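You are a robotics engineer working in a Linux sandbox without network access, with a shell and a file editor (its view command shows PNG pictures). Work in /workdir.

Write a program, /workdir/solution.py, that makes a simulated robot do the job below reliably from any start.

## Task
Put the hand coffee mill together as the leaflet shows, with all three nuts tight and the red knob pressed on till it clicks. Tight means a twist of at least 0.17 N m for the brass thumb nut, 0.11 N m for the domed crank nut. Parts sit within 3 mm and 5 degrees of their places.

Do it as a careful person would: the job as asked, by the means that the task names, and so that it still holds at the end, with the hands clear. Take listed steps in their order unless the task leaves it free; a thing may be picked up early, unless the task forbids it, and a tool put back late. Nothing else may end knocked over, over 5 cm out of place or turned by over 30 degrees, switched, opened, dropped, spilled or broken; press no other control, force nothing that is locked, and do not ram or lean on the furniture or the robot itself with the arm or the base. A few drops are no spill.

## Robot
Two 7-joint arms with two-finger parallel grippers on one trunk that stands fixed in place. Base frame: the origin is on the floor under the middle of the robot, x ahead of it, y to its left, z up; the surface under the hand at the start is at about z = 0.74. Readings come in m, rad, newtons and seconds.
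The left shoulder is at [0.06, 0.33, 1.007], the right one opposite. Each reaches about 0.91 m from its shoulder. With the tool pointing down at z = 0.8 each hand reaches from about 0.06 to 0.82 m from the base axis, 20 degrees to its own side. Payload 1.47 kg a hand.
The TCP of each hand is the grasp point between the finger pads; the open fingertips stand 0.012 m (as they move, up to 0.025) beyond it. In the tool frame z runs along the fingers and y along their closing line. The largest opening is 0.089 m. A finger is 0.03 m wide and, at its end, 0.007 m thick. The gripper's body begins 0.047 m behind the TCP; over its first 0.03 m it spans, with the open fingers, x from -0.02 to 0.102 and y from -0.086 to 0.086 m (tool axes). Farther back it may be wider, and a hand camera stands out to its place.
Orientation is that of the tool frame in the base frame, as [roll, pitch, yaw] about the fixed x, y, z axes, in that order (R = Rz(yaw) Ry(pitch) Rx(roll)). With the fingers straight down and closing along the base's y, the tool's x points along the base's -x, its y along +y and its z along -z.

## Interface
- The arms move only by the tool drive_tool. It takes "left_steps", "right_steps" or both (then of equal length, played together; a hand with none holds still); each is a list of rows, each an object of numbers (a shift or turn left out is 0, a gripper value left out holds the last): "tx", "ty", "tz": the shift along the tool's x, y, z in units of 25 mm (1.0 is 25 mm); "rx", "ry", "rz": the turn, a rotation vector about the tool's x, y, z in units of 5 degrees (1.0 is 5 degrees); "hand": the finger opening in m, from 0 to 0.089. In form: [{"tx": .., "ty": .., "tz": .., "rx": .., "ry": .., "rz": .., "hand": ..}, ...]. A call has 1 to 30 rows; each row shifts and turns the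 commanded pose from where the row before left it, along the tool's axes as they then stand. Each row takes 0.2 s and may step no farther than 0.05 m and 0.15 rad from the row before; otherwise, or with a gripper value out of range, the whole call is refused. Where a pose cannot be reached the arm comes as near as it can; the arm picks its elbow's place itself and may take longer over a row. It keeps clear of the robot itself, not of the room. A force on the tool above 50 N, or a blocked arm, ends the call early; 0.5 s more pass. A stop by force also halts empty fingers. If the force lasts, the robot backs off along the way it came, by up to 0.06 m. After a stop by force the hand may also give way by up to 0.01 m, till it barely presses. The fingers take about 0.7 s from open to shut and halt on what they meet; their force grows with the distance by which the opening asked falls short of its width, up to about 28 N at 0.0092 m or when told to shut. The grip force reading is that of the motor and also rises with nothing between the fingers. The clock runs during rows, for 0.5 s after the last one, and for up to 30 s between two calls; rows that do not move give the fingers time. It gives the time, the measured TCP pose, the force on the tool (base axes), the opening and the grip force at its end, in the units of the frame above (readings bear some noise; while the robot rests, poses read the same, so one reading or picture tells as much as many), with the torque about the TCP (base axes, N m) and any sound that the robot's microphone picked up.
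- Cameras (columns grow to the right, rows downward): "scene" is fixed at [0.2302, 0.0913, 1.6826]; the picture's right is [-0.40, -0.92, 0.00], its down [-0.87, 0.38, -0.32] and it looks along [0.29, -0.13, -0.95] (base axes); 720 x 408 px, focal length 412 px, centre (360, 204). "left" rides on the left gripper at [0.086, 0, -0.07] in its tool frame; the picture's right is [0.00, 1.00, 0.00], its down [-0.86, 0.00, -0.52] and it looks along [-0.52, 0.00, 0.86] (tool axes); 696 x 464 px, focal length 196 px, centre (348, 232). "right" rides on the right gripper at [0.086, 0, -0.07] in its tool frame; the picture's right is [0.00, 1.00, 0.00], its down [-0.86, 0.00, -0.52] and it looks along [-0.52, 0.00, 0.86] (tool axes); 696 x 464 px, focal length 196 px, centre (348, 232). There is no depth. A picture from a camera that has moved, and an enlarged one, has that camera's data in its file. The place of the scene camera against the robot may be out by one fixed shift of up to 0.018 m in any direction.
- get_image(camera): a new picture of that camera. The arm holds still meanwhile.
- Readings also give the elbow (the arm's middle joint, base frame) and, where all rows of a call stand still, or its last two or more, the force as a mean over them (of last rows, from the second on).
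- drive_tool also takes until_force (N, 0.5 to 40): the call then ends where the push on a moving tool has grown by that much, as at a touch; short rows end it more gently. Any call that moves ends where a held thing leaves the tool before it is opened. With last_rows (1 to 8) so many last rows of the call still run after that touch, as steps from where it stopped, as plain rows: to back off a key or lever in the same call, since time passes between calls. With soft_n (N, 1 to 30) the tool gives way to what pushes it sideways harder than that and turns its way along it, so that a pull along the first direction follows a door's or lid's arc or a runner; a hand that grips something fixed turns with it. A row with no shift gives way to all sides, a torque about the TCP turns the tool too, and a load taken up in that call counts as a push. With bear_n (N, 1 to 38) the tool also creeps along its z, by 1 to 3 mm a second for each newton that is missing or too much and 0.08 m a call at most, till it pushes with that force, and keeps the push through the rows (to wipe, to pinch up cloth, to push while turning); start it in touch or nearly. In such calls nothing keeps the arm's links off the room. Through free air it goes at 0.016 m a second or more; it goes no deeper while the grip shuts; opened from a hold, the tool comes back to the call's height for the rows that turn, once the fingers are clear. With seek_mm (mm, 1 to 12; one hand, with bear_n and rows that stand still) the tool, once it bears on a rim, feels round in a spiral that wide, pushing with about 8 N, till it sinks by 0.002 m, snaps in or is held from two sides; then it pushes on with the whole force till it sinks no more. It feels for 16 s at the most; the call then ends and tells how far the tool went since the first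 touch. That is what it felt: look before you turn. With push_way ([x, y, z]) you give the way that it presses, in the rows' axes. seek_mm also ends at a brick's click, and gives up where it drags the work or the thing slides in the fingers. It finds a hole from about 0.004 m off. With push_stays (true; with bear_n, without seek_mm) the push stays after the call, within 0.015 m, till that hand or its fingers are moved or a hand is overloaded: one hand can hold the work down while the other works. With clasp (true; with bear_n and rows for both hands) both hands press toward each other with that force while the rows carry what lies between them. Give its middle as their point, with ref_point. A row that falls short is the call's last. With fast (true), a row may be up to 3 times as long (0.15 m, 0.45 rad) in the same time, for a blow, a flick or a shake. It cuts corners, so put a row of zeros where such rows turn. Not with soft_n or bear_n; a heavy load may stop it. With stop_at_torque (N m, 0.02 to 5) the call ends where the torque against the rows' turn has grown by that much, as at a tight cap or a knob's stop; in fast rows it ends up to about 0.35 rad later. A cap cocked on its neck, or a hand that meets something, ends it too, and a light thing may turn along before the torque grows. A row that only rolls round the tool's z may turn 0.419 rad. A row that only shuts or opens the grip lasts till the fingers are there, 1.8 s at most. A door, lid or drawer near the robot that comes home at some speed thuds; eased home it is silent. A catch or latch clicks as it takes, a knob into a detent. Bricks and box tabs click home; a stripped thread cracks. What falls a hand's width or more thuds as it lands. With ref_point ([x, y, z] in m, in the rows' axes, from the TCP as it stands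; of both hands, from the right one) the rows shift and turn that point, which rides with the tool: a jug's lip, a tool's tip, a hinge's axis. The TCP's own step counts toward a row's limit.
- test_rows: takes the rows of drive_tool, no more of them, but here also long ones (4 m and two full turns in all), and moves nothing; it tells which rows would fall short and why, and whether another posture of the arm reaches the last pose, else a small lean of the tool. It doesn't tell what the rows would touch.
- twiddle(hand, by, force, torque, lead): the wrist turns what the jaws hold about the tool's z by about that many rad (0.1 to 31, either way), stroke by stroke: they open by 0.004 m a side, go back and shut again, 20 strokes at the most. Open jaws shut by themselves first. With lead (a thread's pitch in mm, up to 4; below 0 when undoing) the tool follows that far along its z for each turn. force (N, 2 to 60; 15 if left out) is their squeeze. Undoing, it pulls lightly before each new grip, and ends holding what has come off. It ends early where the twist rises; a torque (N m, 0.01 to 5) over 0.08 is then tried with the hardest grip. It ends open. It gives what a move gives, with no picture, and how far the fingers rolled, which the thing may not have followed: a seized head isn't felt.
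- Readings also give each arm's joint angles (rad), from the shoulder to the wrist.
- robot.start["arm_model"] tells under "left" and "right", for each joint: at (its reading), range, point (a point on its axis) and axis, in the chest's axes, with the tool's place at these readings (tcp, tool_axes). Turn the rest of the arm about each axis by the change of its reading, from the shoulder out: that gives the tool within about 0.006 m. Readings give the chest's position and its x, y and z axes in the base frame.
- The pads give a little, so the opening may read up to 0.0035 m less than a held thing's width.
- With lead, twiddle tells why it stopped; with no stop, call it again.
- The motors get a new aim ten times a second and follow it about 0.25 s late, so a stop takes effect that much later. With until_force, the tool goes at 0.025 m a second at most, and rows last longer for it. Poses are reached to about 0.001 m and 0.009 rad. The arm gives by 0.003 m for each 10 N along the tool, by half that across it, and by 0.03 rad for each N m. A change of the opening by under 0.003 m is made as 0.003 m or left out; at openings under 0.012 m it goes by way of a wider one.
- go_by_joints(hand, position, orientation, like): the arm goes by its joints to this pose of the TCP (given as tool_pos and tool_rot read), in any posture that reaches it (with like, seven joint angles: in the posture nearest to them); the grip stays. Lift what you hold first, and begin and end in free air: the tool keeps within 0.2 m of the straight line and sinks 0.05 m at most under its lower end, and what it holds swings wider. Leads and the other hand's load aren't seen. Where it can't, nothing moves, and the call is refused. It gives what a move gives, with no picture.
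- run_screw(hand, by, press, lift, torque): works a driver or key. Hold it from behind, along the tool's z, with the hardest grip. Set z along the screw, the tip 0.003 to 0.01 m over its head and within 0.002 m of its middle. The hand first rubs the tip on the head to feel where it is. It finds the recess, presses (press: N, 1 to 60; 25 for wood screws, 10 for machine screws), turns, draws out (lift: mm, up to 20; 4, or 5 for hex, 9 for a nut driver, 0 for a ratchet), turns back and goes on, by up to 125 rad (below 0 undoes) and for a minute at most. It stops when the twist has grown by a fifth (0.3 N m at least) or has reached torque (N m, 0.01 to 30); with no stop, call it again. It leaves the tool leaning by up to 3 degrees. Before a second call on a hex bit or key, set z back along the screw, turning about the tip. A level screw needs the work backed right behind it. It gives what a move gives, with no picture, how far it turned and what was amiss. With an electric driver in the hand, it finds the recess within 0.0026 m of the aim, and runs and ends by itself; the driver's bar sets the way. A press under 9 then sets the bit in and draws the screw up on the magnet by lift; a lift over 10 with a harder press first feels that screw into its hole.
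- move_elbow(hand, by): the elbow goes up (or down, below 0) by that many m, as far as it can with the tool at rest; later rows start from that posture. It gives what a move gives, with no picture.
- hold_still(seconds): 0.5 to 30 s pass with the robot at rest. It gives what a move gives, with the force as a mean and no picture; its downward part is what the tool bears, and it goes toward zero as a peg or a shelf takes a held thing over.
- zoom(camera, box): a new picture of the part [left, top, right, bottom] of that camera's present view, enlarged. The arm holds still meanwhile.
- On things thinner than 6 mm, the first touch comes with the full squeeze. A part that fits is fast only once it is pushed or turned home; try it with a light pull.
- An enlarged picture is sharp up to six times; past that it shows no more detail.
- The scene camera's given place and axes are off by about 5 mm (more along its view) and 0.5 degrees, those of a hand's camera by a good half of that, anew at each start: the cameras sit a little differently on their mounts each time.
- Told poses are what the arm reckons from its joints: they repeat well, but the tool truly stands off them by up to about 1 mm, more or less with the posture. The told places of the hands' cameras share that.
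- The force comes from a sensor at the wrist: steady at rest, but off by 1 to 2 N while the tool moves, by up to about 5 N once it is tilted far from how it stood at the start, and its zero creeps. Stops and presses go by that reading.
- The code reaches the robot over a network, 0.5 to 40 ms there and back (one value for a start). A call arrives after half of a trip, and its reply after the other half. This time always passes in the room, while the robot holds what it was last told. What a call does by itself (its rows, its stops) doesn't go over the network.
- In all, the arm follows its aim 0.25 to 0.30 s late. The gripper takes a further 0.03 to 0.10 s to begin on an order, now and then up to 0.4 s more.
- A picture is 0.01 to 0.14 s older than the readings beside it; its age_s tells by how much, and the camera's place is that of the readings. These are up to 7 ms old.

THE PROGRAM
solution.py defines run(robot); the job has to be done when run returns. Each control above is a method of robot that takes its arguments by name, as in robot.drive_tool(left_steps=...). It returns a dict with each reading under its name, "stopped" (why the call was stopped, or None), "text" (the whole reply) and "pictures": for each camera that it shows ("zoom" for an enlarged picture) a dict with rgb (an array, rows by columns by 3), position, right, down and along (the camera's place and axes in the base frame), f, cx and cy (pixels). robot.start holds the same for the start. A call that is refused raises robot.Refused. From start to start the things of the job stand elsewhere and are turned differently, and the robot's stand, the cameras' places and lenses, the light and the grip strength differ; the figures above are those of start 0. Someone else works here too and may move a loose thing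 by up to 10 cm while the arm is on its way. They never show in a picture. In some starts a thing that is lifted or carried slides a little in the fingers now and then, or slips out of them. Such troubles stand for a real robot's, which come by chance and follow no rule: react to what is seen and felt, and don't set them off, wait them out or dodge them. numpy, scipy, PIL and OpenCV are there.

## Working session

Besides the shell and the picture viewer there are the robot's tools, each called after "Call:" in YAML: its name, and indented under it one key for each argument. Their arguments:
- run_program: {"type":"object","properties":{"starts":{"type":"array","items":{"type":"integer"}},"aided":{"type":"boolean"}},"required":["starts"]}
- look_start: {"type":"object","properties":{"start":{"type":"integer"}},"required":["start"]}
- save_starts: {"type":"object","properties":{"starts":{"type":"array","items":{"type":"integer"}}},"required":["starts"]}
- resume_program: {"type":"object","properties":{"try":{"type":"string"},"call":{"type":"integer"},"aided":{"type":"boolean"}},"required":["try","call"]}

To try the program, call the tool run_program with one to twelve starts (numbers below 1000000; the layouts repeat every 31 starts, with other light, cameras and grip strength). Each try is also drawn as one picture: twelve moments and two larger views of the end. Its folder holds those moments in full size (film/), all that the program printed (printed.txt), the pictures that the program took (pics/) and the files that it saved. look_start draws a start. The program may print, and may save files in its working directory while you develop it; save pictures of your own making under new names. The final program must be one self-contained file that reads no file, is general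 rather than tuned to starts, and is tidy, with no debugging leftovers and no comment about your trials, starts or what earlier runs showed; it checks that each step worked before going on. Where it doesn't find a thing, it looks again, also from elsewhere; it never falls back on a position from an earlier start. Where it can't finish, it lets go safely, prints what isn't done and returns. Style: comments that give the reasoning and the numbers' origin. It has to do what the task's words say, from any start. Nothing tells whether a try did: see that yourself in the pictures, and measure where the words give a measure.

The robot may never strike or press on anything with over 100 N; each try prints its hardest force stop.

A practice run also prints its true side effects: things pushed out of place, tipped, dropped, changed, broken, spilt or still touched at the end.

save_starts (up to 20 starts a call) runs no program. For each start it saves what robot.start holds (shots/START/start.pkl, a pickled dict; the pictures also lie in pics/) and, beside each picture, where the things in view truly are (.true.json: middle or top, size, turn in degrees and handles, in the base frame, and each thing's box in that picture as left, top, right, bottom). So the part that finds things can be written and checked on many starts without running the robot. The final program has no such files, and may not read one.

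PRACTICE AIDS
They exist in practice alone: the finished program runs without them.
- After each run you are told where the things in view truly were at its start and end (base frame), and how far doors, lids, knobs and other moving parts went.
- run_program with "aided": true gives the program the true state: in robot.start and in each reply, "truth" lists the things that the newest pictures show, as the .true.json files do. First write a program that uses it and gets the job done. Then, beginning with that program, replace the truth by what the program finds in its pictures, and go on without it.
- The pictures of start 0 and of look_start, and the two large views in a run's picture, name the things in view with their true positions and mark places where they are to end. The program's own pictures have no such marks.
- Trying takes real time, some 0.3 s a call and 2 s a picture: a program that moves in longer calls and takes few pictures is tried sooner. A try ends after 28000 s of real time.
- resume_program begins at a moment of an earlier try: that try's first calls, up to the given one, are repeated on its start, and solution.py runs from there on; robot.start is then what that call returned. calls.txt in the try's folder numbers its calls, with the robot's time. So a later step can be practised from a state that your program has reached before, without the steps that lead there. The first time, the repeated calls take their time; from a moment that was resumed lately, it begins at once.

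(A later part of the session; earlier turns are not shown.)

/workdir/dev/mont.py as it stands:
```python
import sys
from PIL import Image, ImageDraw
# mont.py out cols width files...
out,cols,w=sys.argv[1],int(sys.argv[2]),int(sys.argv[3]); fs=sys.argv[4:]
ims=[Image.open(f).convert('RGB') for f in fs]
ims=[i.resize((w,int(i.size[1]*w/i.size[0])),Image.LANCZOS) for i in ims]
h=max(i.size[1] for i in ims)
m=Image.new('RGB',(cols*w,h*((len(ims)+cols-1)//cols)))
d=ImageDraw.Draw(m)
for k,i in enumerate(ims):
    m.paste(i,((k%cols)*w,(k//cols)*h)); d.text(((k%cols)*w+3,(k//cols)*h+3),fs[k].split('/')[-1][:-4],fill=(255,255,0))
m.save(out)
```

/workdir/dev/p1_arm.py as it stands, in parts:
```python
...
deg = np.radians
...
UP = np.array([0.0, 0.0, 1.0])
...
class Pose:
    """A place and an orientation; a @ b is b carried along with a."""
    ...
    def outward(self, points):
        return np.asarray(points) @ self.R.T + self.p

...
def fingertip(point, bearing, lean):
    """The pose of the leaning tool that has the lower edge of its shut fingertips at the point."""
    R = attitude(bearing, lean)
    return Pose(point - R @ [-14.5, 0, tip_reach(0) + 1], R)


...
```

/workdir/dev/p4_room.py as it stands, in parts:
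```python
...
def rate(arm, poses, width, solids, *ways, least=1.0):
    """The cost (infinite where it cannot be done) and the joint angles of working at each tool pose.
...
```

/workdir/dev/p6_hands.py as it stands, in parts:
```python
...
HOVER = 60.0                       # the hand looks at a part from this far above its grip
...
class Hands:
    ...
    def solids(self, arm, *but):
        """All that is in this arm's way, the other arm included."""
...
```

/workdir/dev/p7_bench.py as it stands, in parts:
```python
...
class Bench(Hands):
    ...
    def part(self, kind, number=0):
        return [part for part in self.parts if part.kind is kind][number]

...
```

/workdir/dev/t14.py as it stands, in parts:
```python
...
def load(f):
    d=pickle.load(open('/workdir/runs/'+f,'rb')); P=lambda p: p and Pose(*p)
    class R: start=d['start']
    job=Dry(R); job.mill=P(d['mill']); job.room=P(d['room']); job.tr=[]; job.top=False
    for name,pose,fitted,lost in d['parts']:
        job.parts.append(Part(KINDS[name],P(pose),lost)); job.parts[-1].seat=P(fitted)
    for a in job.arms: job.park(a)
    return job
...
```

Call:
run_program:
  starts: [28,29,30,217,222,224,229,231,233,238,239,244]

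```text
start 28: the program ran to its end; ended at 1223 s after 585 calls; force stops 0; side effects: none; picture: runs/063_start28/film.png
truly, at the start (base frame, m): grounds drawer middle [0.612, 0.156, 0.759], turned -76.0 degrees; ring burr middle [0.547, -0.088, 0.752], turned -108.0 degrees; burr spindle middle [0.733, -0.237, 0.816], turned -101.0 degrees; bean hopper middle [0.688, -0.12, 0.765], turned -45.0 degrees; white bearing bush middle [0.844, -0.267, 0.751], turned -81.0 degrees; wooden hopper cover middle [0.761, 0.18, 0.745], turned 26.0 degrees; brass spacer collar middle [0.539, -0.186, 0.745], turned 99.0 degrees; crank arm middle [0.554, 0.05, 0.753], turned 42.0 degrees; brass thumb nut middle [0.44, -0.104, 0.749], turned -118.0 degrees; brass thumb nut middle [0.426, 0.013, 0.749], turned -103.0 degrees; domed crank nut middle [0.458, -0.209, 0.751], turned 112.0 degrees; red crank knob middle [0.501, 0.142, 0.754], turned -166.0 degrees; black handwheel middle [0.548, 0.298, 0.746], turned -90.0 degrees; black handwheel middle [0.624, 0.298, 0.746], turned -90.0 degrees; coffee mill box middle [0.71, 0.015, 0.791], turned -90.0 degrees; black handwheel middle [0.7, 0.298, 0.746], turned -90.0 degrees
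truly, at the end (base frame, m): grounds drawer middle [0.686, 0.011, 0.771], turned -93.0 degrees; ring burr middle [0.716, 0.008, 0.825], turned -134.0 degrees; burr spindle middle [0.717, 0.008, 0.86], turned -96.0 degrees; bean hopper middle [0.717, 0.008, 0.85], turned -93.0 degrees; white bearing bush middle [0.717, 0.007, 0.877], turned -37.0 degrees; wooden hopper cover middle [0.717, 0.007, 0.88], turned 22.0 degrees; brass spacer collar middle [0.717, 0.007, 0.894], turned 108.0 degrees; crank arm middle [0.715, -0.032, 0.911], turned -93.0 degrees; brass thumb nut middle [0.762, -0.044, 0.841], turned 64.0 degrees; brass thumb nut middle [0.671, 0.061, 0.84], turned 27.0 degrees; domed crank nut middle [0.717, 0.007, 0.922], turned 78.0 degrees; red crank knob middle [0.713, -0.074, 0.925], turned 158.0 degrees; white stone filter middle [0.453, -0.482, 0.757], turned -90.0 degrees; steel knurled nut middle [0.453, -0.548, 0.749], turned -90.0 degrees; coffee carafe middle [0.538, -0.482, 0.776], turned -90.0 degrees; blue index cap middle [0.512, 0.478, 0.747], turned -90.0 degrees
the mill is put together

start 29: the program ran to its end; ended at 1020 s after 364 calls; force stops 0; side effects: none; picture: runs/063_start29/film.png
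truly, at the start (base frame, m): grounds drawer middle [0.625, 0.167, 0.759], turned -77.0 degrees; ring burr middle [0.372, -0.13, 0.752], turned 64.0 degrees; burr spindle middle [0.743, -0.24, 0.816], turned -90.0 degrees; bean hopper middle [0.635, -0.196, 0.765], turned -41.0 degrees; white bearing bush middle [0.498, -0.259, 0.751], turned -66.0 degrees; wooden hopper cover middle [0.743, 0.091, 0.745], turned -85.0 degrees; brass spacer collar middle [0.514, -0.016, 0.745], turned 33.0 degrees; crank arm middle [0.497, 0.105, 0.753], turned -73.0 degrees; brass thumb nut middle [0.405, 0.121, 0.749], turned 8.0 degrees; brass thumb nut middle [0.503, -0.074, 0.749], turned 22.0 degrees; domed crank nut middle [0.388, -0.194, 0.751], turned -112.0 degrees; red crank knob middle [0.853, -0.295, 0.754], turned -178.0 degrees; drip tower stand middle [0.533, -0.395, 0.854], turned -90.0 degrees; black handwheel middle [0.498, 0.248, 0.746], turned -90.0 degrees; coffee mill box middle [0.66, -0.035, 0.791], turned -90.0 degrees; black handwheel middle [0.574, 0.248, 0.746], turned -90.0 degrees
truly, at the end (base frame, m): grounds drawer middle [0.637, -0.034, 0.771], turned -90.0 degrees; ring burr middle [0.668, -0.035, 0.825], turned 137.0 degrees; burr spindle middle [0.668, -0.035, 0.86], turned -59.0 degrees; bean hopper middle [0.668, -0.035, 0.85], turned -90.0 degrees; white bearing bush middle [0.498, -0.259, 0.751], turned -66.0 degrees; wooden hopper cover middle [0.743, 0.091, 0.745], turned -85.0 degrees; brass spacer collar middle [0.484, -0.168, 0.745], turned 12.0 degrees; crank arm middle [0.497, 0.105, 0.753], turned -73.0 degrees; brass thumb nut middle [0.408, 0.195, 0.749], turned -144.0 degrees; brass thumb nut middle [0.396, -0.004, 0.749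], turned -68.0 degrees; domed crank nut middle [0.388, -0.194, 0.751], turned -112.0 degrees; red crank knob middle [0.853, -0.295, 0.754], turned -178.0 degrees; blue index cap middle [0.462, 0.428, 0.747], turned -90.0 degrees; white stone filter middle [0.403, -0.532, 0.757], turned -90.0 degrees; red index cap middle [0.462, 0.488, 0.747], turned -90.0 degrees; coffee carafe middle [0.488, -0.532, 0.776], turned -90.0 degrees
tighten the first thumb nut: the thumb nut slipped out of the fingers
tighten the first thumb nut: the fingers did not close on the thumb nut
tighten the first thumb nut: the fingers did not close on the thumb nut
tighten the first thumb nut: the fingers did not close on the thumb nut
tighten the first thumb nut: the thumb nut is not between the fingers
tighten the first thumb nut: the fingers did not close on the thumb nut
tighten the first thumb nut: the fingers did not close on the thumb nut
not done: tighten the first thumb nut; tighten the second thumb nut; put the bush on; put the cover on; put the collar on; put the crank on; tighten the domed nut; press the knob on; turn the crank to its place

start 30: the program ran to its end; ended at 1596 s after 565 calls; force stops 0; side effects: mill lid on the floor; picture: runs/063_start30/film.png
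truly, at the start (base frame, m): grounds drawer middle [0.624, 0.134, 0.759], turned -77.0 degrees; ring burr middle [0.427, -0.153, 0.752], turned 157.0 degrees; burr spindle middle [0.795, -0.236, 0.816], turned -88.0 degrees; bean hopper middle [0.687, -0.208, 0.765], turned -15.0 degrees; white bearing bush middle [0.499, -0.147, 0.751], turned -115.0 degrees; wooden hopper cover middle [0.761, 0.147, 0.745], turned 163.0 degrees; brass spacer collar middle [0.56, -0.153, 0.745], turned 9.0 degrees; crank arm middle [0.438, -0.005, 0.753], turned -156.0 degrees; brass thumb nut middle [0.568, 0.057, 0.749], turned -173.0 degrees; brass thumb nut middle [0.591, -0.089, 0.749], turned 99.0 degrees; domed crank nut middle [0.493, 0.124, 0.751], turned 93.0 degrees; red crank knob middle [0.563, -0.029, 0.754], turned 96.0 degrees; drip tower stand middle [0.583, -0.395, 0.854], turned -90.0 degrees; coffee carafe middle [0.538, -0.532, 0.776], turned -90.0 degrees; white stone filter middle [0.453, -0.532, 0.757], turned -90.0 degrees; grounds cylinder middle [0.638, -0.532, 0.781], turned -90.0 degrees
truly, at the end (base frame, m): grounds drawer middle [0.685, -0.037, 0.771], turned -91.0 degrees; ring burr middle [0.716, -0.037, 0.825], turned 134.0 degrees; burr spindle middle [0.716, -0.037, 0.86], turned -66.0 degrees; bean hopper middle [0.716, -0.037, 0.85], turned -92.0 degrees; white bearing bush middle [0.716, -0.037, 0.877], turned -124.0 degrees; wooden hopper cover middle [0.315, 2.051, 0.03], turned -78.0 degrees; brass spacer collar middle [0.56, -0.153, 0.745], turned 9.0 degrees; crank arm middle [0.438, -0.005, 0.753], turned -156.0 degrees; brass thumb nut middle [0.764, -0.088, 0.841], turned -112.0 degrees; brass thumb nut middle [0.669, 0.013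, 0.84], turned 8.0 degrees; domed crank nut middle [0.493, 0.124, 0.751], turned 93.0 degrees; red crank knob middle [0.404, 0.069, 0.754], turned -25.0 degrees; white stone filter middle [0.453, -0.532, 0.757], turned -90.0 degrees; blue index cap middle [0.512, 0.428, 0.747], turned -90.0 degrees; red index cap middle [0.512, 0.488, 0.747], turned -90.0 degrees; coffee carafe middle [0.538, -0.532, 0.776], turned -90.0 degrees
put the hopper on: the hopper is not where it was
put the cover on: the cover slipped out of the fingers
put the cover on: no hand has room to draw the cover out
put the cover on: no hand has room to draw the cover out
put the cover on: no hand has room to draw the cover out
put the cover on: no hand has room to draw the cover out
put the cover on: no hand has room to draw the cover out
put the cover on: no hand has room to draw the cover out
not done: put the cover on; put the collar on; put the crank on; tighten the domed nut; press the knob on; turn the crank to its place

start 217: the program ran to its end; ended at 1527 s after 709 calls; force stops 0; side effects: none; picture: runs/063_start217/film.png
truly, at the start (base frame, m): grounds drawer middle [0.565, 0.121, 0.759], turned -101.0 degrees; ring burr middle [0.43, -0.002, 0.752], turned 39.0 degrees; burr spindle middle [0.743, -0.24, 0.816], turned -90.0 degrees; bean hopper middle [0.632, -0.179, 0.765], turned -48.0 degrees; white bearing bush middle [0.414, -0.152, 0.751], turned -171.0 degrees; wooden hopper cover middle [0.706, 0.135, 0.745], turned -4.0 degrees; brass spacer collar middle [0.464, 0.17, 0.745], turned 39.0 degrees; crank arm middle [0.342, 0.129, 0.753], turned -159.0 degrees; brass thumb nut middle [0.544, 0.04, 0.749], turned -114.0 degrees;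 brass thumb nut middle [0.491, -0.143, 0.749], turned -144.0 degrees; domed crank nut middle [0.493, 0.041, 0.751], turned -115.0 degrees; red crank knob middle [0.659, -0.298, 0.754], turned 169.0 degrees; black handwheel middle [0.498, 0.248, 0.746], turned -90.0 degrees; drip tower stand middle [0.533, -0.395, 0.854], turned -90.0 degrees; black handwheel middle [0.574, 0.248, 0.746], turned -90.0 degrees; coffee mill box middle [0.66, -0.035, 0.791], turned -90.0 degrees
truly, at the end (base frame, m): grounds drawer middle [0.637, -0.037, 0.771], turned -91.0 degrees; ring burr middle [0.668, -0.038, 0.825], turned -107.0 degrees; burr spindle middle [0.668, -0.037, 0.86], turned -95.0 degrees; bean hopper middle [0.668, -0.038, 0.85], turned -91.0 degrees; white bearing bush middle [0.668, -0.038, 0.877], turned 153.0 degrees; wooden hopper cover middle [0.668, -0.038, 0.88], turned 3.0 degrees; brass spacer collar middle [0.668, -0.038, 0.894], turned -36.0 degrees; crank arm middle [0.667, -0.077, 0.911], turned -91.0 degrees; brass thumb nut middle [0.715, -0.088, 0.84], turned -56.0 degrees; brass thumb nut middle [0.62, 0.013, 0.84], turned 103.0 degrees; domed crank nut middle [0.667, -0.038, 0.922], turned -74.0 degrees; red crank knob middle [0.666, -0.119, 0.926], turned -168.0 degrees; blue index cap middle [0.462, 0.428, 0.747], turned -90.0 degrees; white stone filter middle [0.403, -0.532, 0.757], turned -90.0 degrees; red index cap middle [0.462, 0.488, 0.747], turned -90.0 degrees; coffee carafe middle [0.488, -0.532, 0.776], turned -90.0 degrees
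put the collar on: the collar slipped out of the fingers
tighten the domed nut: the domed nut slipped out of the fingers
the mill is put together

start 222: the program ran to its end; ended at 1283 s after 602 calls; force stops 0; side effects: none; picture: runs/063_start222/film.png
truly, at the start (base frame, m): grounds drawer middle [0.586, 0.12, 0.759], turned -90.0 degrees; ring burr middle [0.855, -0.297, 0.752], turned 124.0 degrees; burr spindle middle [0.672, -0.284, 0.816], turned -92.0 degrees; bean hopper middle [0.618, -0.173, 0.765], turned -63.0 degrees; white bearing bush middle [0.487, -0.06, 0.751], turned 142.0 degrees; wooden hopper cover middle [0.717, 0.11, 0.745], turned 27.0 degrees; brass spacer collar middle [0.475, -0.267, 0.745], turned 68.0 degrees; crank arm middle [0.618, 0.19, 0.753], turned 5.0 degrees; brass thumb nut middle [0.412, 0.025, 0.749], turned -64.0 degrees; brass thumb nut middle [0.461, 0.127, 0.749], turned 73.0 degrees; domed crank nut middle [0.378, -0.275, 0.751], turned -40.0 degrees; red crank knob middle [0.496, 0.046, 0.754], turned 156.0 degrees; black handwheel middle [0.498, 0.248, 0.746], turned -90.0 degrees; black handwheel middle [0.574, 0.248, 0.746], turned -90.0 degrees; drip tower stand middle [0.533, -0.395, 0.854], turned -90.0 degrees; coffee mill box middle [0.66, -0.035, 0.791], turned -90.0 degrees
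truly, at the end (base frame, m): grounds drawer middle [0.635, -0.035, 0.771], turned -90.0 degrees; ring burr middle [0.666, -0.035, 0.825], turned 123.0 degrees; burr spindle middle [0.666, -0.034, 0.86], turned -93.0 degrees; bean hopper middle [0.667, -0.035, 0.85], turned -91.0 degrees; white bearing bush middle [0.667, -0.035, 0.877], turned 108.0 degrees; wooden hopper cover middle [0.667, -0.035, 0.88], turned 33.0 degrees; brass spacer collar middle [0.667, -0.035, 0.894], turned -137.0 degrees; crank arm middle [0.667, -0.073, 0.911], turned -89.0 degrees; brass thumb nut middle [0.617, 0.014, 0.84], turned -13.0 degrees; brass thumb nut middle [0.715, -0.084, 0.841], turned 116.0 degrees; domed crank nut middle [0.667, -0.034, 0.922], turned 75.0 degrees; red crank knob middle [0.667, -0.115, 0.926], turned -163.0 degrees; blue index cap middle [0.462, 0.428, 0.747], turned -90.0 degrees; white stone filter middle [0.403, -0.532, 0.757], turned -90.0 degrees; red index cap middle [0.462, 0.488, 0.747], turned -90.0 degrees; coffee carafe middle [0.488, -0.532, 0.776], turned -90.0 degrees
lead the drawer into its slot: the drawer has moved
the mill is put together

start 224: the program ran to its end; ended at 1184 s after 551 calls; force stops 0; side effects: none; picture: runs/063_start224/film.png
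truly, at the start (base frame, m): grounds drawer middle [0.625, 0.053, 0.759], turned -101.0 degrees; ring burr middle [0.55, -0.261, 0.752], turned -106.0 degrees; burr spindle middle [0.793, -0.34, 0.816], turned -90.0 degrees; bean hopper middle [0.654, -0.288, 0.765], turned -35.0 degrees; white bearing bush middle [0.899, -0.394, 0.751], turned 7.0 degrees; wooden hopper cover middle [0.758, 0.024, 0.745], turned -61.0 degrees; brass spacer collar middle [0.504, -0.172, 0.745], turned 24.0 degrees; crank arm middle [0.563, -0.082, 0.753], turned -41.0 degrees; brass thumb nut middle [0.477, -0.263, 0.749], turned 5.0 degrees; brass thumb nut middle [0.527, 0.057, 0.749], turned -14.0 degrees; domed crank nut middle [0.427, -0.165, 0.751], turned 24.0 degrees; red crank knob middle [0.478, -0.373, 0.754], turned 116.0 degrees; black handwheel middle [0.548, 0.148, 0.746], turned -90.0 degrees; black handwheel middle [0.624, 0.148, 0.746], turned -90.0 degrees; blue index cap middle [0.512, 0.328, 0.747], turned -90.0 degrees; black handwheel middle [0.7, 0.148, 0.746], turned -90.0 degrees
truly, at the end (base frame, m): grounds drawer middle [0.686, -0.136, 0.771], turned -91.0 degrees; ring burr middle [0.716, -0.137, 0.825], turned -2.0 degrees; burr spindle middle [0.717, -0.136, 0.86], turned -95.0 degrees; bean hopper middle [0.716, -0.137, 0.85], turned -91.0 degrees; white bearing bush middle [0.716, -0.136, 0.877], turned -56.0 degrees; wooden hopper cover middle [0.716, -0.137, 0.88], turned -39.0 degrees; brass spacer collar middle [0.716, -0.136, 0.894], turned 153.0 degrees; crank arm middle [0.716, -0.176, 0.911], turned -91.0 degrees; brass thumb nut middle [0.669, -0.086, 0.84], turned -28.0 degrees; brass thumb nut middle [0.765, -0.186, 0.841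], turned 46.0 degrees; domed crank nut middle [0.716, -0.137, 0.922], turned -160.0 degrees; red crank knob middle [0.714, -0.218, 0.926], turned -176.0 degrees; red index cap middle [0.512, 0.388, 0.747], turned -90.0 degrees; green index cap middle [0.512, 0.448, 0.747], turned -90.0 degrees; blue index cap middle [0.512, 0.328, 0.747], turned -90.0 degrees; white stone filter middle [0.453, -0.632, 0.757], turned -90.0 degrees
the mill is put together

start 229: the program ran to its end; ended at 1118 s after 523 calls; force stops 0; side effects: none; picture: runs/063_start229/film.png
truly, at the start (base frame, m): grounds drawer middle [0.624, 0.115, 0.759], turned -78.0 degrees; ring burr middle [0.712, -0.301, 0.752], turned -10.0 degrees; burr spindle middle [0.793, -0.24, 0.816], turned -90.0 degrees; bean hopper middle [0.688, -0.17, 0.765], turned -45.0 degrees; white bearing bush middle [0.454, -0.133, 0.751], turned -158.0 degrees; wooden hopper cover middle [0.739, 0.095, 0.745], turned 11.0 degrees; brass spacer collar middle [0.522, -0.248, 0.745], turned 14.0 degrees; crank arm middle [0.396, 0.026, 0.753], turned 40.0 degrees; brass thumb nut middle [0.504, -0.067, 0.749], turned -141.0 degrees; brass thumb nut middle [0.457, 0.132, 0.749], turned 21.0 degrees; domed crank nut middle [0.461, -0.24, 0.751], turned -158.0 degrees; red crank knob middle [0.523, 0.11, 0.754], turned -91.0 degrees; black handwheel middle [0.548, 0.248, 0.746], turned -90.0 degrees; black handwheel middle [0.624, 0.248, 0.746], turned -90.0 degrees; drip tower stand middle [0.583, -0.395, 0.854], turned -90.0 degrees; black handwheel middle [0.7, 0.248, 0.746], turned -90.0 degrees
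truly, at the end (base frame, m): grounds drawer middle [0.685, -0.035, 0.771], turned -90.0 degrees; ring burr middle [0.715, -0.035, 0.825], turned 71.0 degrees; burr spindle middle [0.716, -0.034, 0.86], turned -91.0 degrees; bean hopper middle [0.715, -0.034, 0.85], turned -90.0 degrees; white bearing bush middle [0.715, -0.034, 0.877], turned -114.0 degrees; wooden hopper cover middle [0.716, -0.034, 0.88], turned 55.0 degrees; brass spacer collar middle [0.715, -0.034, 0.894], turned 125.0 degrees; crank arm middle [0.716, -0.073, 0.911], turned -90.0 degrees; brass thumb nut middle [0.667, 0.015, 0.84], turned -157.0 degrees; brass thumb nut middle [0.765, -0.084, 0.841], turned 72.0 degrees; domed crank nut middle [0.716, -0.034, 0.922], turned -15.0 degrees; red crank knob middle [0.716, -0.115, 0.926], turned -169.0 degrees; white stone filter middle [0.453, -0.532, 0.757], turned -90.0 degrees; blue index cap middle [0.512, 0.428, 0.747], turned -90.0 degrees; red index cap middle [0.512, 0.488, 0.747], turned -90.0 degrees; coffee carafe middle [0.538, -0.532, 0.776], turned -90.0 degrees
the mill is put together

start 231: the program ran to its end; ended at 1331 s after 625 calls; force stops 0; side effects: none; picture: runs/063_start231/film.png
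truly, at the start (base frame, m): grounds drawer middle [0.611, 0.123, 0.759], turned -134.0 degrees; ring burr middle [0.417, -0.11, 0.752], turned -102.0 degrees; burr spindle middle [0.793, -0.24, 0.816], turned -90.0 degrees; bean hopper middle [0.688, -0.17, 0.765], turned -45.0 degrees; white bearing bush middle [0.517, -0.083, 0.751], turned -93.0 degrees; wooden hopper cover middle [0.494, 0.179, 0.745], turned 0.0 degrees; brass spacer collar middle [0.753, 0.128, 0.745], turned -65.0 degrees; crank arm middle [0.454, 0.012, 0.753], turned 141.0 degrees; brass thumb nut middle [0.732, 0.181, 0.749], turned -91.0 degrees; brass thumb nut middle [0.583, 0.007, 0.749], turned -158.0 degrees; domed crank nut middle [0.572, -0.273, 0.751], turned 30.0 degrees; red crank knob middle [0.518, -0.152, 0.754], turned 175.0 degrees; drip tower stand middle [0.583, -0.395, 0.854], turned -90.0 degrees; black handwheel middle [0.548, 0.248, 0.746], turned -90.0 degrees; coffee mill box middle [0.71, -0.035, 0.791], turned -90.0 degrees
truly, at the end (base frame, m): grounds drawer middle [0.686, -0.036, 0.771], turned -91.0 degrees; ring burr middle [0.717, -0.037, 0.825], turned -130.0 degrees; burr spindle middle [0.717, -0.036, 0.86], turned -95.0 degrees; bean hopper middle [0.717, -0.037, 0.85], turned -91.0 degrees; white bearing bush middle [0.717, -0.037, 0.877], turned 150.0 degrees; wooden hopper cover middle [0.717, -0.038, 0.88], turned -50.0 degrees; brass spacer collar middle [0.717, -0.037, 0.894], turned -92.0 degrees; crank arm middle [0.716, -0.076, 0.911], turned -91.0 degrees; brass thumb nut middle [0.764, -0.087, 0.841], turned -50.0 degrees; brass thumb nut middle [0.669, 0.014, 0.84], turned 51.0 degrees; domed crank nut middle [0.717, -0.037,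 0.922], turned 25.0 degrees; red crank knob middle [0.715, -0.117, 0.926], turned -168.0 degrees; white stone filter middle [0.453, -0.532, 0.757], turned -90.0 degrees; blue index cap middle [0.512, 0.428, 0.747], turned -90.0 degrees; red index cap middle [0.512, 0.488, 0.747], turned -90.0 degrees; coffee carafe middle [0.538, -0.532, 0.776], turned -90.0 degrees
put the ring burr in: the ring burr slipped out of the fingers
the mill is put together

start 233: the program ran to its end; ended at 1079 s after 418 calls; force stops 0; side effects: none; picture: runs/063_start233/film.png
truly, at the start (base frame, m): grounds drawer middle [0.585, 0.224, 0.759], turned 99.0 degrees; ring burr middle [0.407, -0.056, 0.752], turned 56.0 degrees; burr spindle middle [0.693, -0.192, 0.816], turned -87.0 degrees; bean hopper middle [0.638, -0.07, 0.765], turned -45.0 degrees; white bearing bush middle [0.807, -0.204, 0.751], turned 160.0 degrees; wooden hopper cover middle [0.712, 0.262, 0.745], turned -72.0 degrees; brass spacer collar middle [0.869, -0.172, 0.745], turned -125.0 degrees; crank arm middle [0.442, 0.162, 0.753], turned 91.0 degrees; brass thumb nut middle [0.399, 0.295, 0.749], turned 112.0 degrees; brass thumb nut middle [0.538, 0.134, 0.749], turned -68.0 degrees; domed crank nut middle [0.446, -0.165, 0.751], turned -121.0 degrees; red crank knob middle [0.482, 0.048, 0.754], turned -131.0 degrees; drip tower stand middle [0.533, -0.295, 0.854], turned -90.0 degrees; black handwheel middle [0.498, 0.348, 0.746], turned -90.0 degrees; coffee carafe middle [0.488, -0.432, 0.776], turned -90.0 degrees; spindle rest middle [0.693, -0.192, 0.753], turned -87.0 degrees
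truly, at the end (base frame, m): grounds drawer middle [0.636, 0.065, 0.771], turned -90.0 degrees; ring burr middle [0.667, 0.065, 0.825], turned -155.0 degrees; burr spindle middle [0.666, 0.065, 0.86], turned -27.0 degrees; bean hopper middle [0.666, 0.065, 0.85], turned -91.0 degrees; white bearing bush middle [0.666, 0.064, 0.877], turned -148.0 degrees; wooden hopper cover middle [0.666, 0.065, 0.88], turned -132.0 degrees; crank arm middle [0.442, 0.162, 0.753], turned 91.0 degrees; brass thumb nut middle [0.715, 0.015, 0.841], turned 19.0 degrees; brass thumb nut middle [0.618, 0.114, 0.84], turned -104.0 degrees; domed crank nut middle [0.446, -0.165, 0.751], turned -121.0 degrees; red crank knob middle [0.332, -0.126, 0.754], turned 126.0 degrees; white stone filter middle [0.403, -0.432, 0.757], turned -90.0 degrees; steel knurled nut middle [0.403, -0.498, 0.749], turned -90.0 degrees; coffee carafe middle [0.488, -0.432, 0.776], turned -90.0 degrees; peg block middle [0.293, -0.577, 0.756], turned -90.0 degrees; black handwheel middle [0.498, 0.348, 0.746], turned -90.0 degrees
put the collar on: no hand has room to draw the collar out
put the collar on: no hand has room to draw the collar out
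put the collar on: no hand has room to draw the collar out
put the collar on: no hand has room to draw the collar out
put the collar on: no hand has room to draw the collar out
put the collar on: no hand has room to draw the collar out
put the collar on: no hand has room to draw the collar out
not done: put the collar on; put the crank on; tighten the domed nut; press the knob on; turn the crank to its place

start 238: the program ran to its end; ended at 1362 s after 625 calls; force stops 0; side effects: none; picture: runs/063_start238/film.png
truly, at the start (base frame, m): grounds drawer middle [0.72, 0.032, 0.759], turned 167.0 degrees; ring burr middle [0.414, -0.312, 0.752], turned -110.0 degrees; burr spindle middle [0.709, -0.383, 0.816], turned -89.0 degrees; bean hopper middle [0.638, -0.27, 0.765], turned -45.0 degrees; white bearing bush middle [0.782, -0.4, 0.751], turned 177.0 degrees; wooden hopper cover middle [0.546, 0.055, 0.745], turned -9.0 degrees; brass spacer collar middle [0.638, -0.012, 0.745], turned -70.0 degrees; crank arm middle [0.334, -0.005, 0.753], turned 96.0 degrees; brass thumb nut middle [0.509, -0.141, 0.749], turned 66.0 degrees; brass thumb nut middle [0.462, -0.213, 0.749], turned 77.0 degrees; domed crank nut middle [0.44, -0.064, 0.751], turned -51.0 degrees; red crank knob middle [0.505, -0.288, 0.754], turned 9.0 degrees; black handwheel middle [0.498, 0.148, 0.746], turned -90.0 degrees; black handwheel middle [0.574, 0.148, 0.746], turned -90.0 degrees; coffee mill box middle [0.66, -0.135, 0.791], turned -90.0 degrees; drip tower stand middle [0.533, -0.495, 0.854], turned -90.0 degrees
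truly, at the end (base frame, m): grounds drawer middle [0.636, -0.135, 0.771], turned -91.0 degrees; ring burr middle [0.667, -0.136, 0.825], turned 69.0 degrees; burr spindle middle [0.666, -0.135, 0.86], turned -95.0 degrees; bean hopper middle [0.666, -0.136, 0.85], turned -91.0 degrees; white bearing bush middle [0.666, -0.136, 0.877], turned 147.0 degrees; wooden hopper cover middle [0.666, -0.137, 0.88], turned -51.0 degrees; brass spacer collar middle [0.666, -0.136, 0.894], turned -79.0 degrees; crank arm middle [0.665, -0.175, 0.911], turned -91.0 degrees; brass thumb nut middle [0.715, -0.186, 0.841], turned -132.0 degrees; brass thumb nut middle [0.619, -0.086, 0.84], turned 16.0 degrees; domed crank nut middle [0.666, -0.136, 0.922], turned -43.0 degrees; red crank knob middle [0.664, -0.216, 0.926], turned -161.0 degrees; red index cap middle [0.462, 0.388, 0.747], turned -90.0 degrees; green index cap middle [0.462, 0.448, 0.747], turned -90.0 degrees; blue index cap middle [0.462, 0.328, 0.747], turned -90.0 degrees; drip tower stand middle [0.533, -0.495, 0.854], turned -90.0 degrees
tighten the second thumb nut: the thumb nut slipped out of the fingers
tighten the second thumb nut: the thumb nut is not between the fingers
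the mill is put together

start 239: the program ran to its end; ended at 1484 s after 651 calls; force stops 0; side effects: none; picture: runs/063_start239/film.png
truly, at the start (base frame, m): grounds drawer middle [0.629, 0.243, 0.759], turned 152.0 degrees; ring burr middle [0.585, -0.174, 0.752], turned 167.0 degrees; burr spindle middle [0.72, -0.121, 0.816], turned -75.0 degrees; bean hopper middle [0.461, -0.073, 0.765], turned 119.0 degrees; white bearing bush middle [0.647, -0.089, 0.751], turned -24.0 degrees; wooden hopper cover middle [0.742, 0.207, 0.745], turned -95.0 degrees; brass spacer collar middle [0.676, -0.201, 0.745], turned 34.0 degrees; crank arm middle [0.513, 0.175, 0.753], turned 50.0 degrees; brass thumb nut middle [0.593, -0.08, 0.749], turned 98.0 degrees; brass thumb nut middle [0.436, 0.162, 0.749], turned -25.0 degrees; domed crank nut middle [0.426, 0.045, 0.751], turned 18.0 degrees; red crank knob middle [0.817, -0.2, 0.754], turned -134.0 degrees; drip tower stand middle [0.533, -0.295, 0.854], turned -90.0 degrees; black handwheel middle [0.498, 0.348, 0.746], turned -90.0 degrees; coffee carafe middle [0.488, -0.432, 0.776], turned -90.0 degrees; spindle rest middle [0.72, -0.121, 0.753], turned -75.0 degrees
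truly, at the end (base frame, m): grounds drawer middle [0.637, 0.065, 0.771], turned -91.0 degrees; ring burr middle [0.668, 0.064, 0.825], turned -58.0 degrees; burr spindle middle [0.668, 0.064, 0.86], turned -92.0 degrees; bean hopper middle [0.668, 0.063, 0.85], turned -91.0 degrees; white bearing bush middle [0.668, 0.063, 0.877], turned -33.0 degrees; wooden hopper cover middle [0.668, 0.063, 0.88], turned -85.0 degrees; brass spacer collar middle [0.668, 0.063, 0.894], turned 132.0 degrees; crank arm middle [0.669, 0.024, 0.911], turned -88.0 degrees; brass thumb nut middle [0.62, 0.114, 0.84], turned -25.0 degrees; brass thumb nut middle [0.715, 0.014, 0.841], turned -102.0 degrees; domed crank nut middle [0.667, 0.062, 0.922], turned -171.0 degrees; red crank knob middle [0.67, -0.018, 0.925], turned -11.0 degrees; white stone filter middle [0.403, -0.432, 0.757], turned -90.0 degrees; steel knurled nut middle [0.403, -0.498, 0.749], turned -90.0 degrees; coffee carafe middle [0.488, -0.432, 0.776], turned -90.0 degrees; peg block middle [0.293, -0.577, 0.756], turned -90.0 degrees
put the crank on: the crank is not where it was
not done: turn the crank to its place

start 244: the program ran to its end; ended at 1224 s after 579 calls; force stops 0; side effects: none; picture: runs/063_start244/film.png
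truly, at the start (base frame, m): grounds drawer middle [0.626, 0.138, 0.759], turned 107.0 degrees; ring burr middle [0.406, -0.161, 0.752], turned -19.0 degrees; burr spindle middle [0.741, -0.284, 0.816], turned -89.0 degrees; bean hopper middle [0.638, -0.17, 0.765], turned -45.0 degrees; white bearing bush middle [0.83, -0.301, 0.751], turned 87.0 degrees; wooden hopper cover middle [0.737, 0.132, 0.745], turned -95.0 degrees; brass spacer collar middle [0.496, -0.164, 0.745], turned 161.0 degrees; crank arm middle [0.518, -0.054, 0.753], turned -86.0 degrees; brass thumb nut middle [0.462, 0.027, 0.749], turned -163.0 degrees; brass thumb nut middle [0.525, 0.03, 0.749], turned 108.0 degrees; domed crank nut middle [0.397, -0.003, 0.751], turned -34.0 degrees; red crank knob middle [0.473, -0.286, 0.754], turned -78.0 degrees; drip tower stand middle [0.533, -0.395, 0.854], turned -90.0 degrees; black handwheel middle [0.498, 0.248, 0.746], turned -90.0 degrees; coffee carafe middle [0.488, -0.532, 0.776], turned -90.0 degrees; white stone filter middle [0.403, -0.532, 0.757], turned -90.0 degrees
truly, at the end (base frame, m): grounds drawer middle [0.635, -0.035, 0.771], turned -90.0 degrees; ring burr middle [0.666, -0.036, 0.825], turned -43.0 degrees; burr spindle middle [0.666, -0.035, 0.86], turned -93.0 degrees; bean hopper middle [0.667, -0.036, 0.85], turned -90.0 degrees; wooden hopper cover middle [0.667, -0.036, 0.88], turned -108.0 degrees; brass spacer collar middle [0.666, -0.036, 0.894], turned 144.0 degrees; crank arm middle [0.666, -0.074, 0.911], turned -91.0 degrees; brass thumb nut middle [0.715, -0.085, 0.841], turned -120.0 degrees; brass thumb nut middle [0.618, 0.014, 0.84], turned -76.0 degrees; domed crank nut middle [0.666, -0.035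, 0.922], turned 90.0 degrees; red crank knob middle [0.665, -0.116, 0.926], turned -171.0 degrees; blue index cap middle [0.462, 0.428, 0.747], turned -90.0 degrees; white stone filter middle [0.403, -0.532, 0.757], turned -90.0 degrees; red index cap middle [0.462, 0.488, 0.747], turned -90.0 degrees; coffee carafe middle [0.488, -0.532, 0.776], turned -90.0 degrees; drip tower stand middle [0.533, -0.395, 0.854], turned -90.0 degrees
lead the drawer into its slot: the crank has moved
the mill is put together
```

```bash
cd /workdir; wc -l runs/063_start29/calls.txt; sed -n '200,300p' runs/063_start29/calls.txt | cut -c1-110 | grep -n "zoom" | head -5; sed -n '200,204p' runs/063_start29/calls.txt | cut -c1-200; ls runs/063_start29/pics/*.png | wc -l; python3 dev/mont.py /tmp/m1.png 6 300 $(ls runs/063_start29/pics/*.png | sed -n '48,83p')
```

```text
364 runs/063_start29/calls.txt
1:200 457.9 s zoom
3:202 463.0 s zoom
6:205 495.9 s zoom
9:208 506.8 s zoom
12:211 518.1 s zoom
200 457.9 s zoom
201 463.0 s go_by_joints
202 463.0 s zoom
203 494.9 s go_by_joints
204 495.9 s drive_tool
119
```

View /tmp/m1.png

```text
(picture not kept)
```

```bash
cd /workdir/dev; cat > t29.py <<'EOF'
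from t14 import *
job=load('053_start16/state_328.pkl'); job.part(bush).lost=True; job.part(cover).lost=True
arm=job.arms[1]; part=job.part(collar); p0=part.pose
for dy in (0,2,4):
    top=p0.outward(10*UP)+[0,dy,0]; part.pose=p0+[0,dy,0]; sol=job.solids(arm,part)
    C=list(product((25,30,35,40),(-12,-8,-4,0,4),(11,14)))
    poses=[fingertip(top,deg(b),deg(l))@Pose([0,a,0]) for l,b,a in C]
    for L in (50,30):
      way=np.array([-L,0,0.]); out=[]
      for least in (1,-2,-5):
        c,_=rate(arm,poses,0,sol,way,way+HOVER*UP,least=least)
        out.append((least,[C[k] for k in np.argsort(c)[:3] if np.isfinite(c[k])]))
      print(dy,L,out,flush=True)
EOF
timeout 50 python3 t29.py
```

```text
0 50 [(1, [(30, -8, 14), (35, -12, 14), (30, -12, 14)]), (-2, [(30, -8, 14), (35, -12, 14), (30, -12, 14)]), (-5, [(30, -8, 14), (35, -12, 14), (30, -12, 14)])]
0 30 [(1, [(35, -8, 14), (30, -4, 14), (30, -8, 14)]), (-2, [(35, -8, 14), (30, -4, 14), (30, -8, 14)]), (-5, [(35, -8, 14), (30, -4, 14), (30, -8, 14)])]
2 50 [(1, [(30, -8, 14), (30, -4, 11), (30, -4, 14)]), (-2, [(30, -8, 14), (30, -4, 11), (40, -12, 14)]), (-5, [(30, -8, 14), (30, -4, 11), (40, -12, 14)])]
2 30 [(1, [(30, -4, 14), (35, -8, 14), (30, 0, 14)]), (-2, [(30, -4, 14), (35, -8, 14), (30, 0, 14)]), (-5, [(30, -4, 14), (35, -8, 14), (30, 0, 14)])]
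4 50 [(1, [(30, -4, 14), (35, -8, 14), (30, -8, 14)]), (-2, [(30, -4, 14), (35, -8, 14), (30, -8, 14)]), (-5, [(30, -4, 14), (35, -8, 14), (30, -8, 14)])]
4 30 [(1, [(30, 0, 14), (30, -4, 14), (35, -8, 14)]), (-2, [(30, 0, 14), (30, -4, 14), (35, -8, 14)]), (-5, [(30, 0, 14), (30, -4, 14), (35, -8, 14)])]
```

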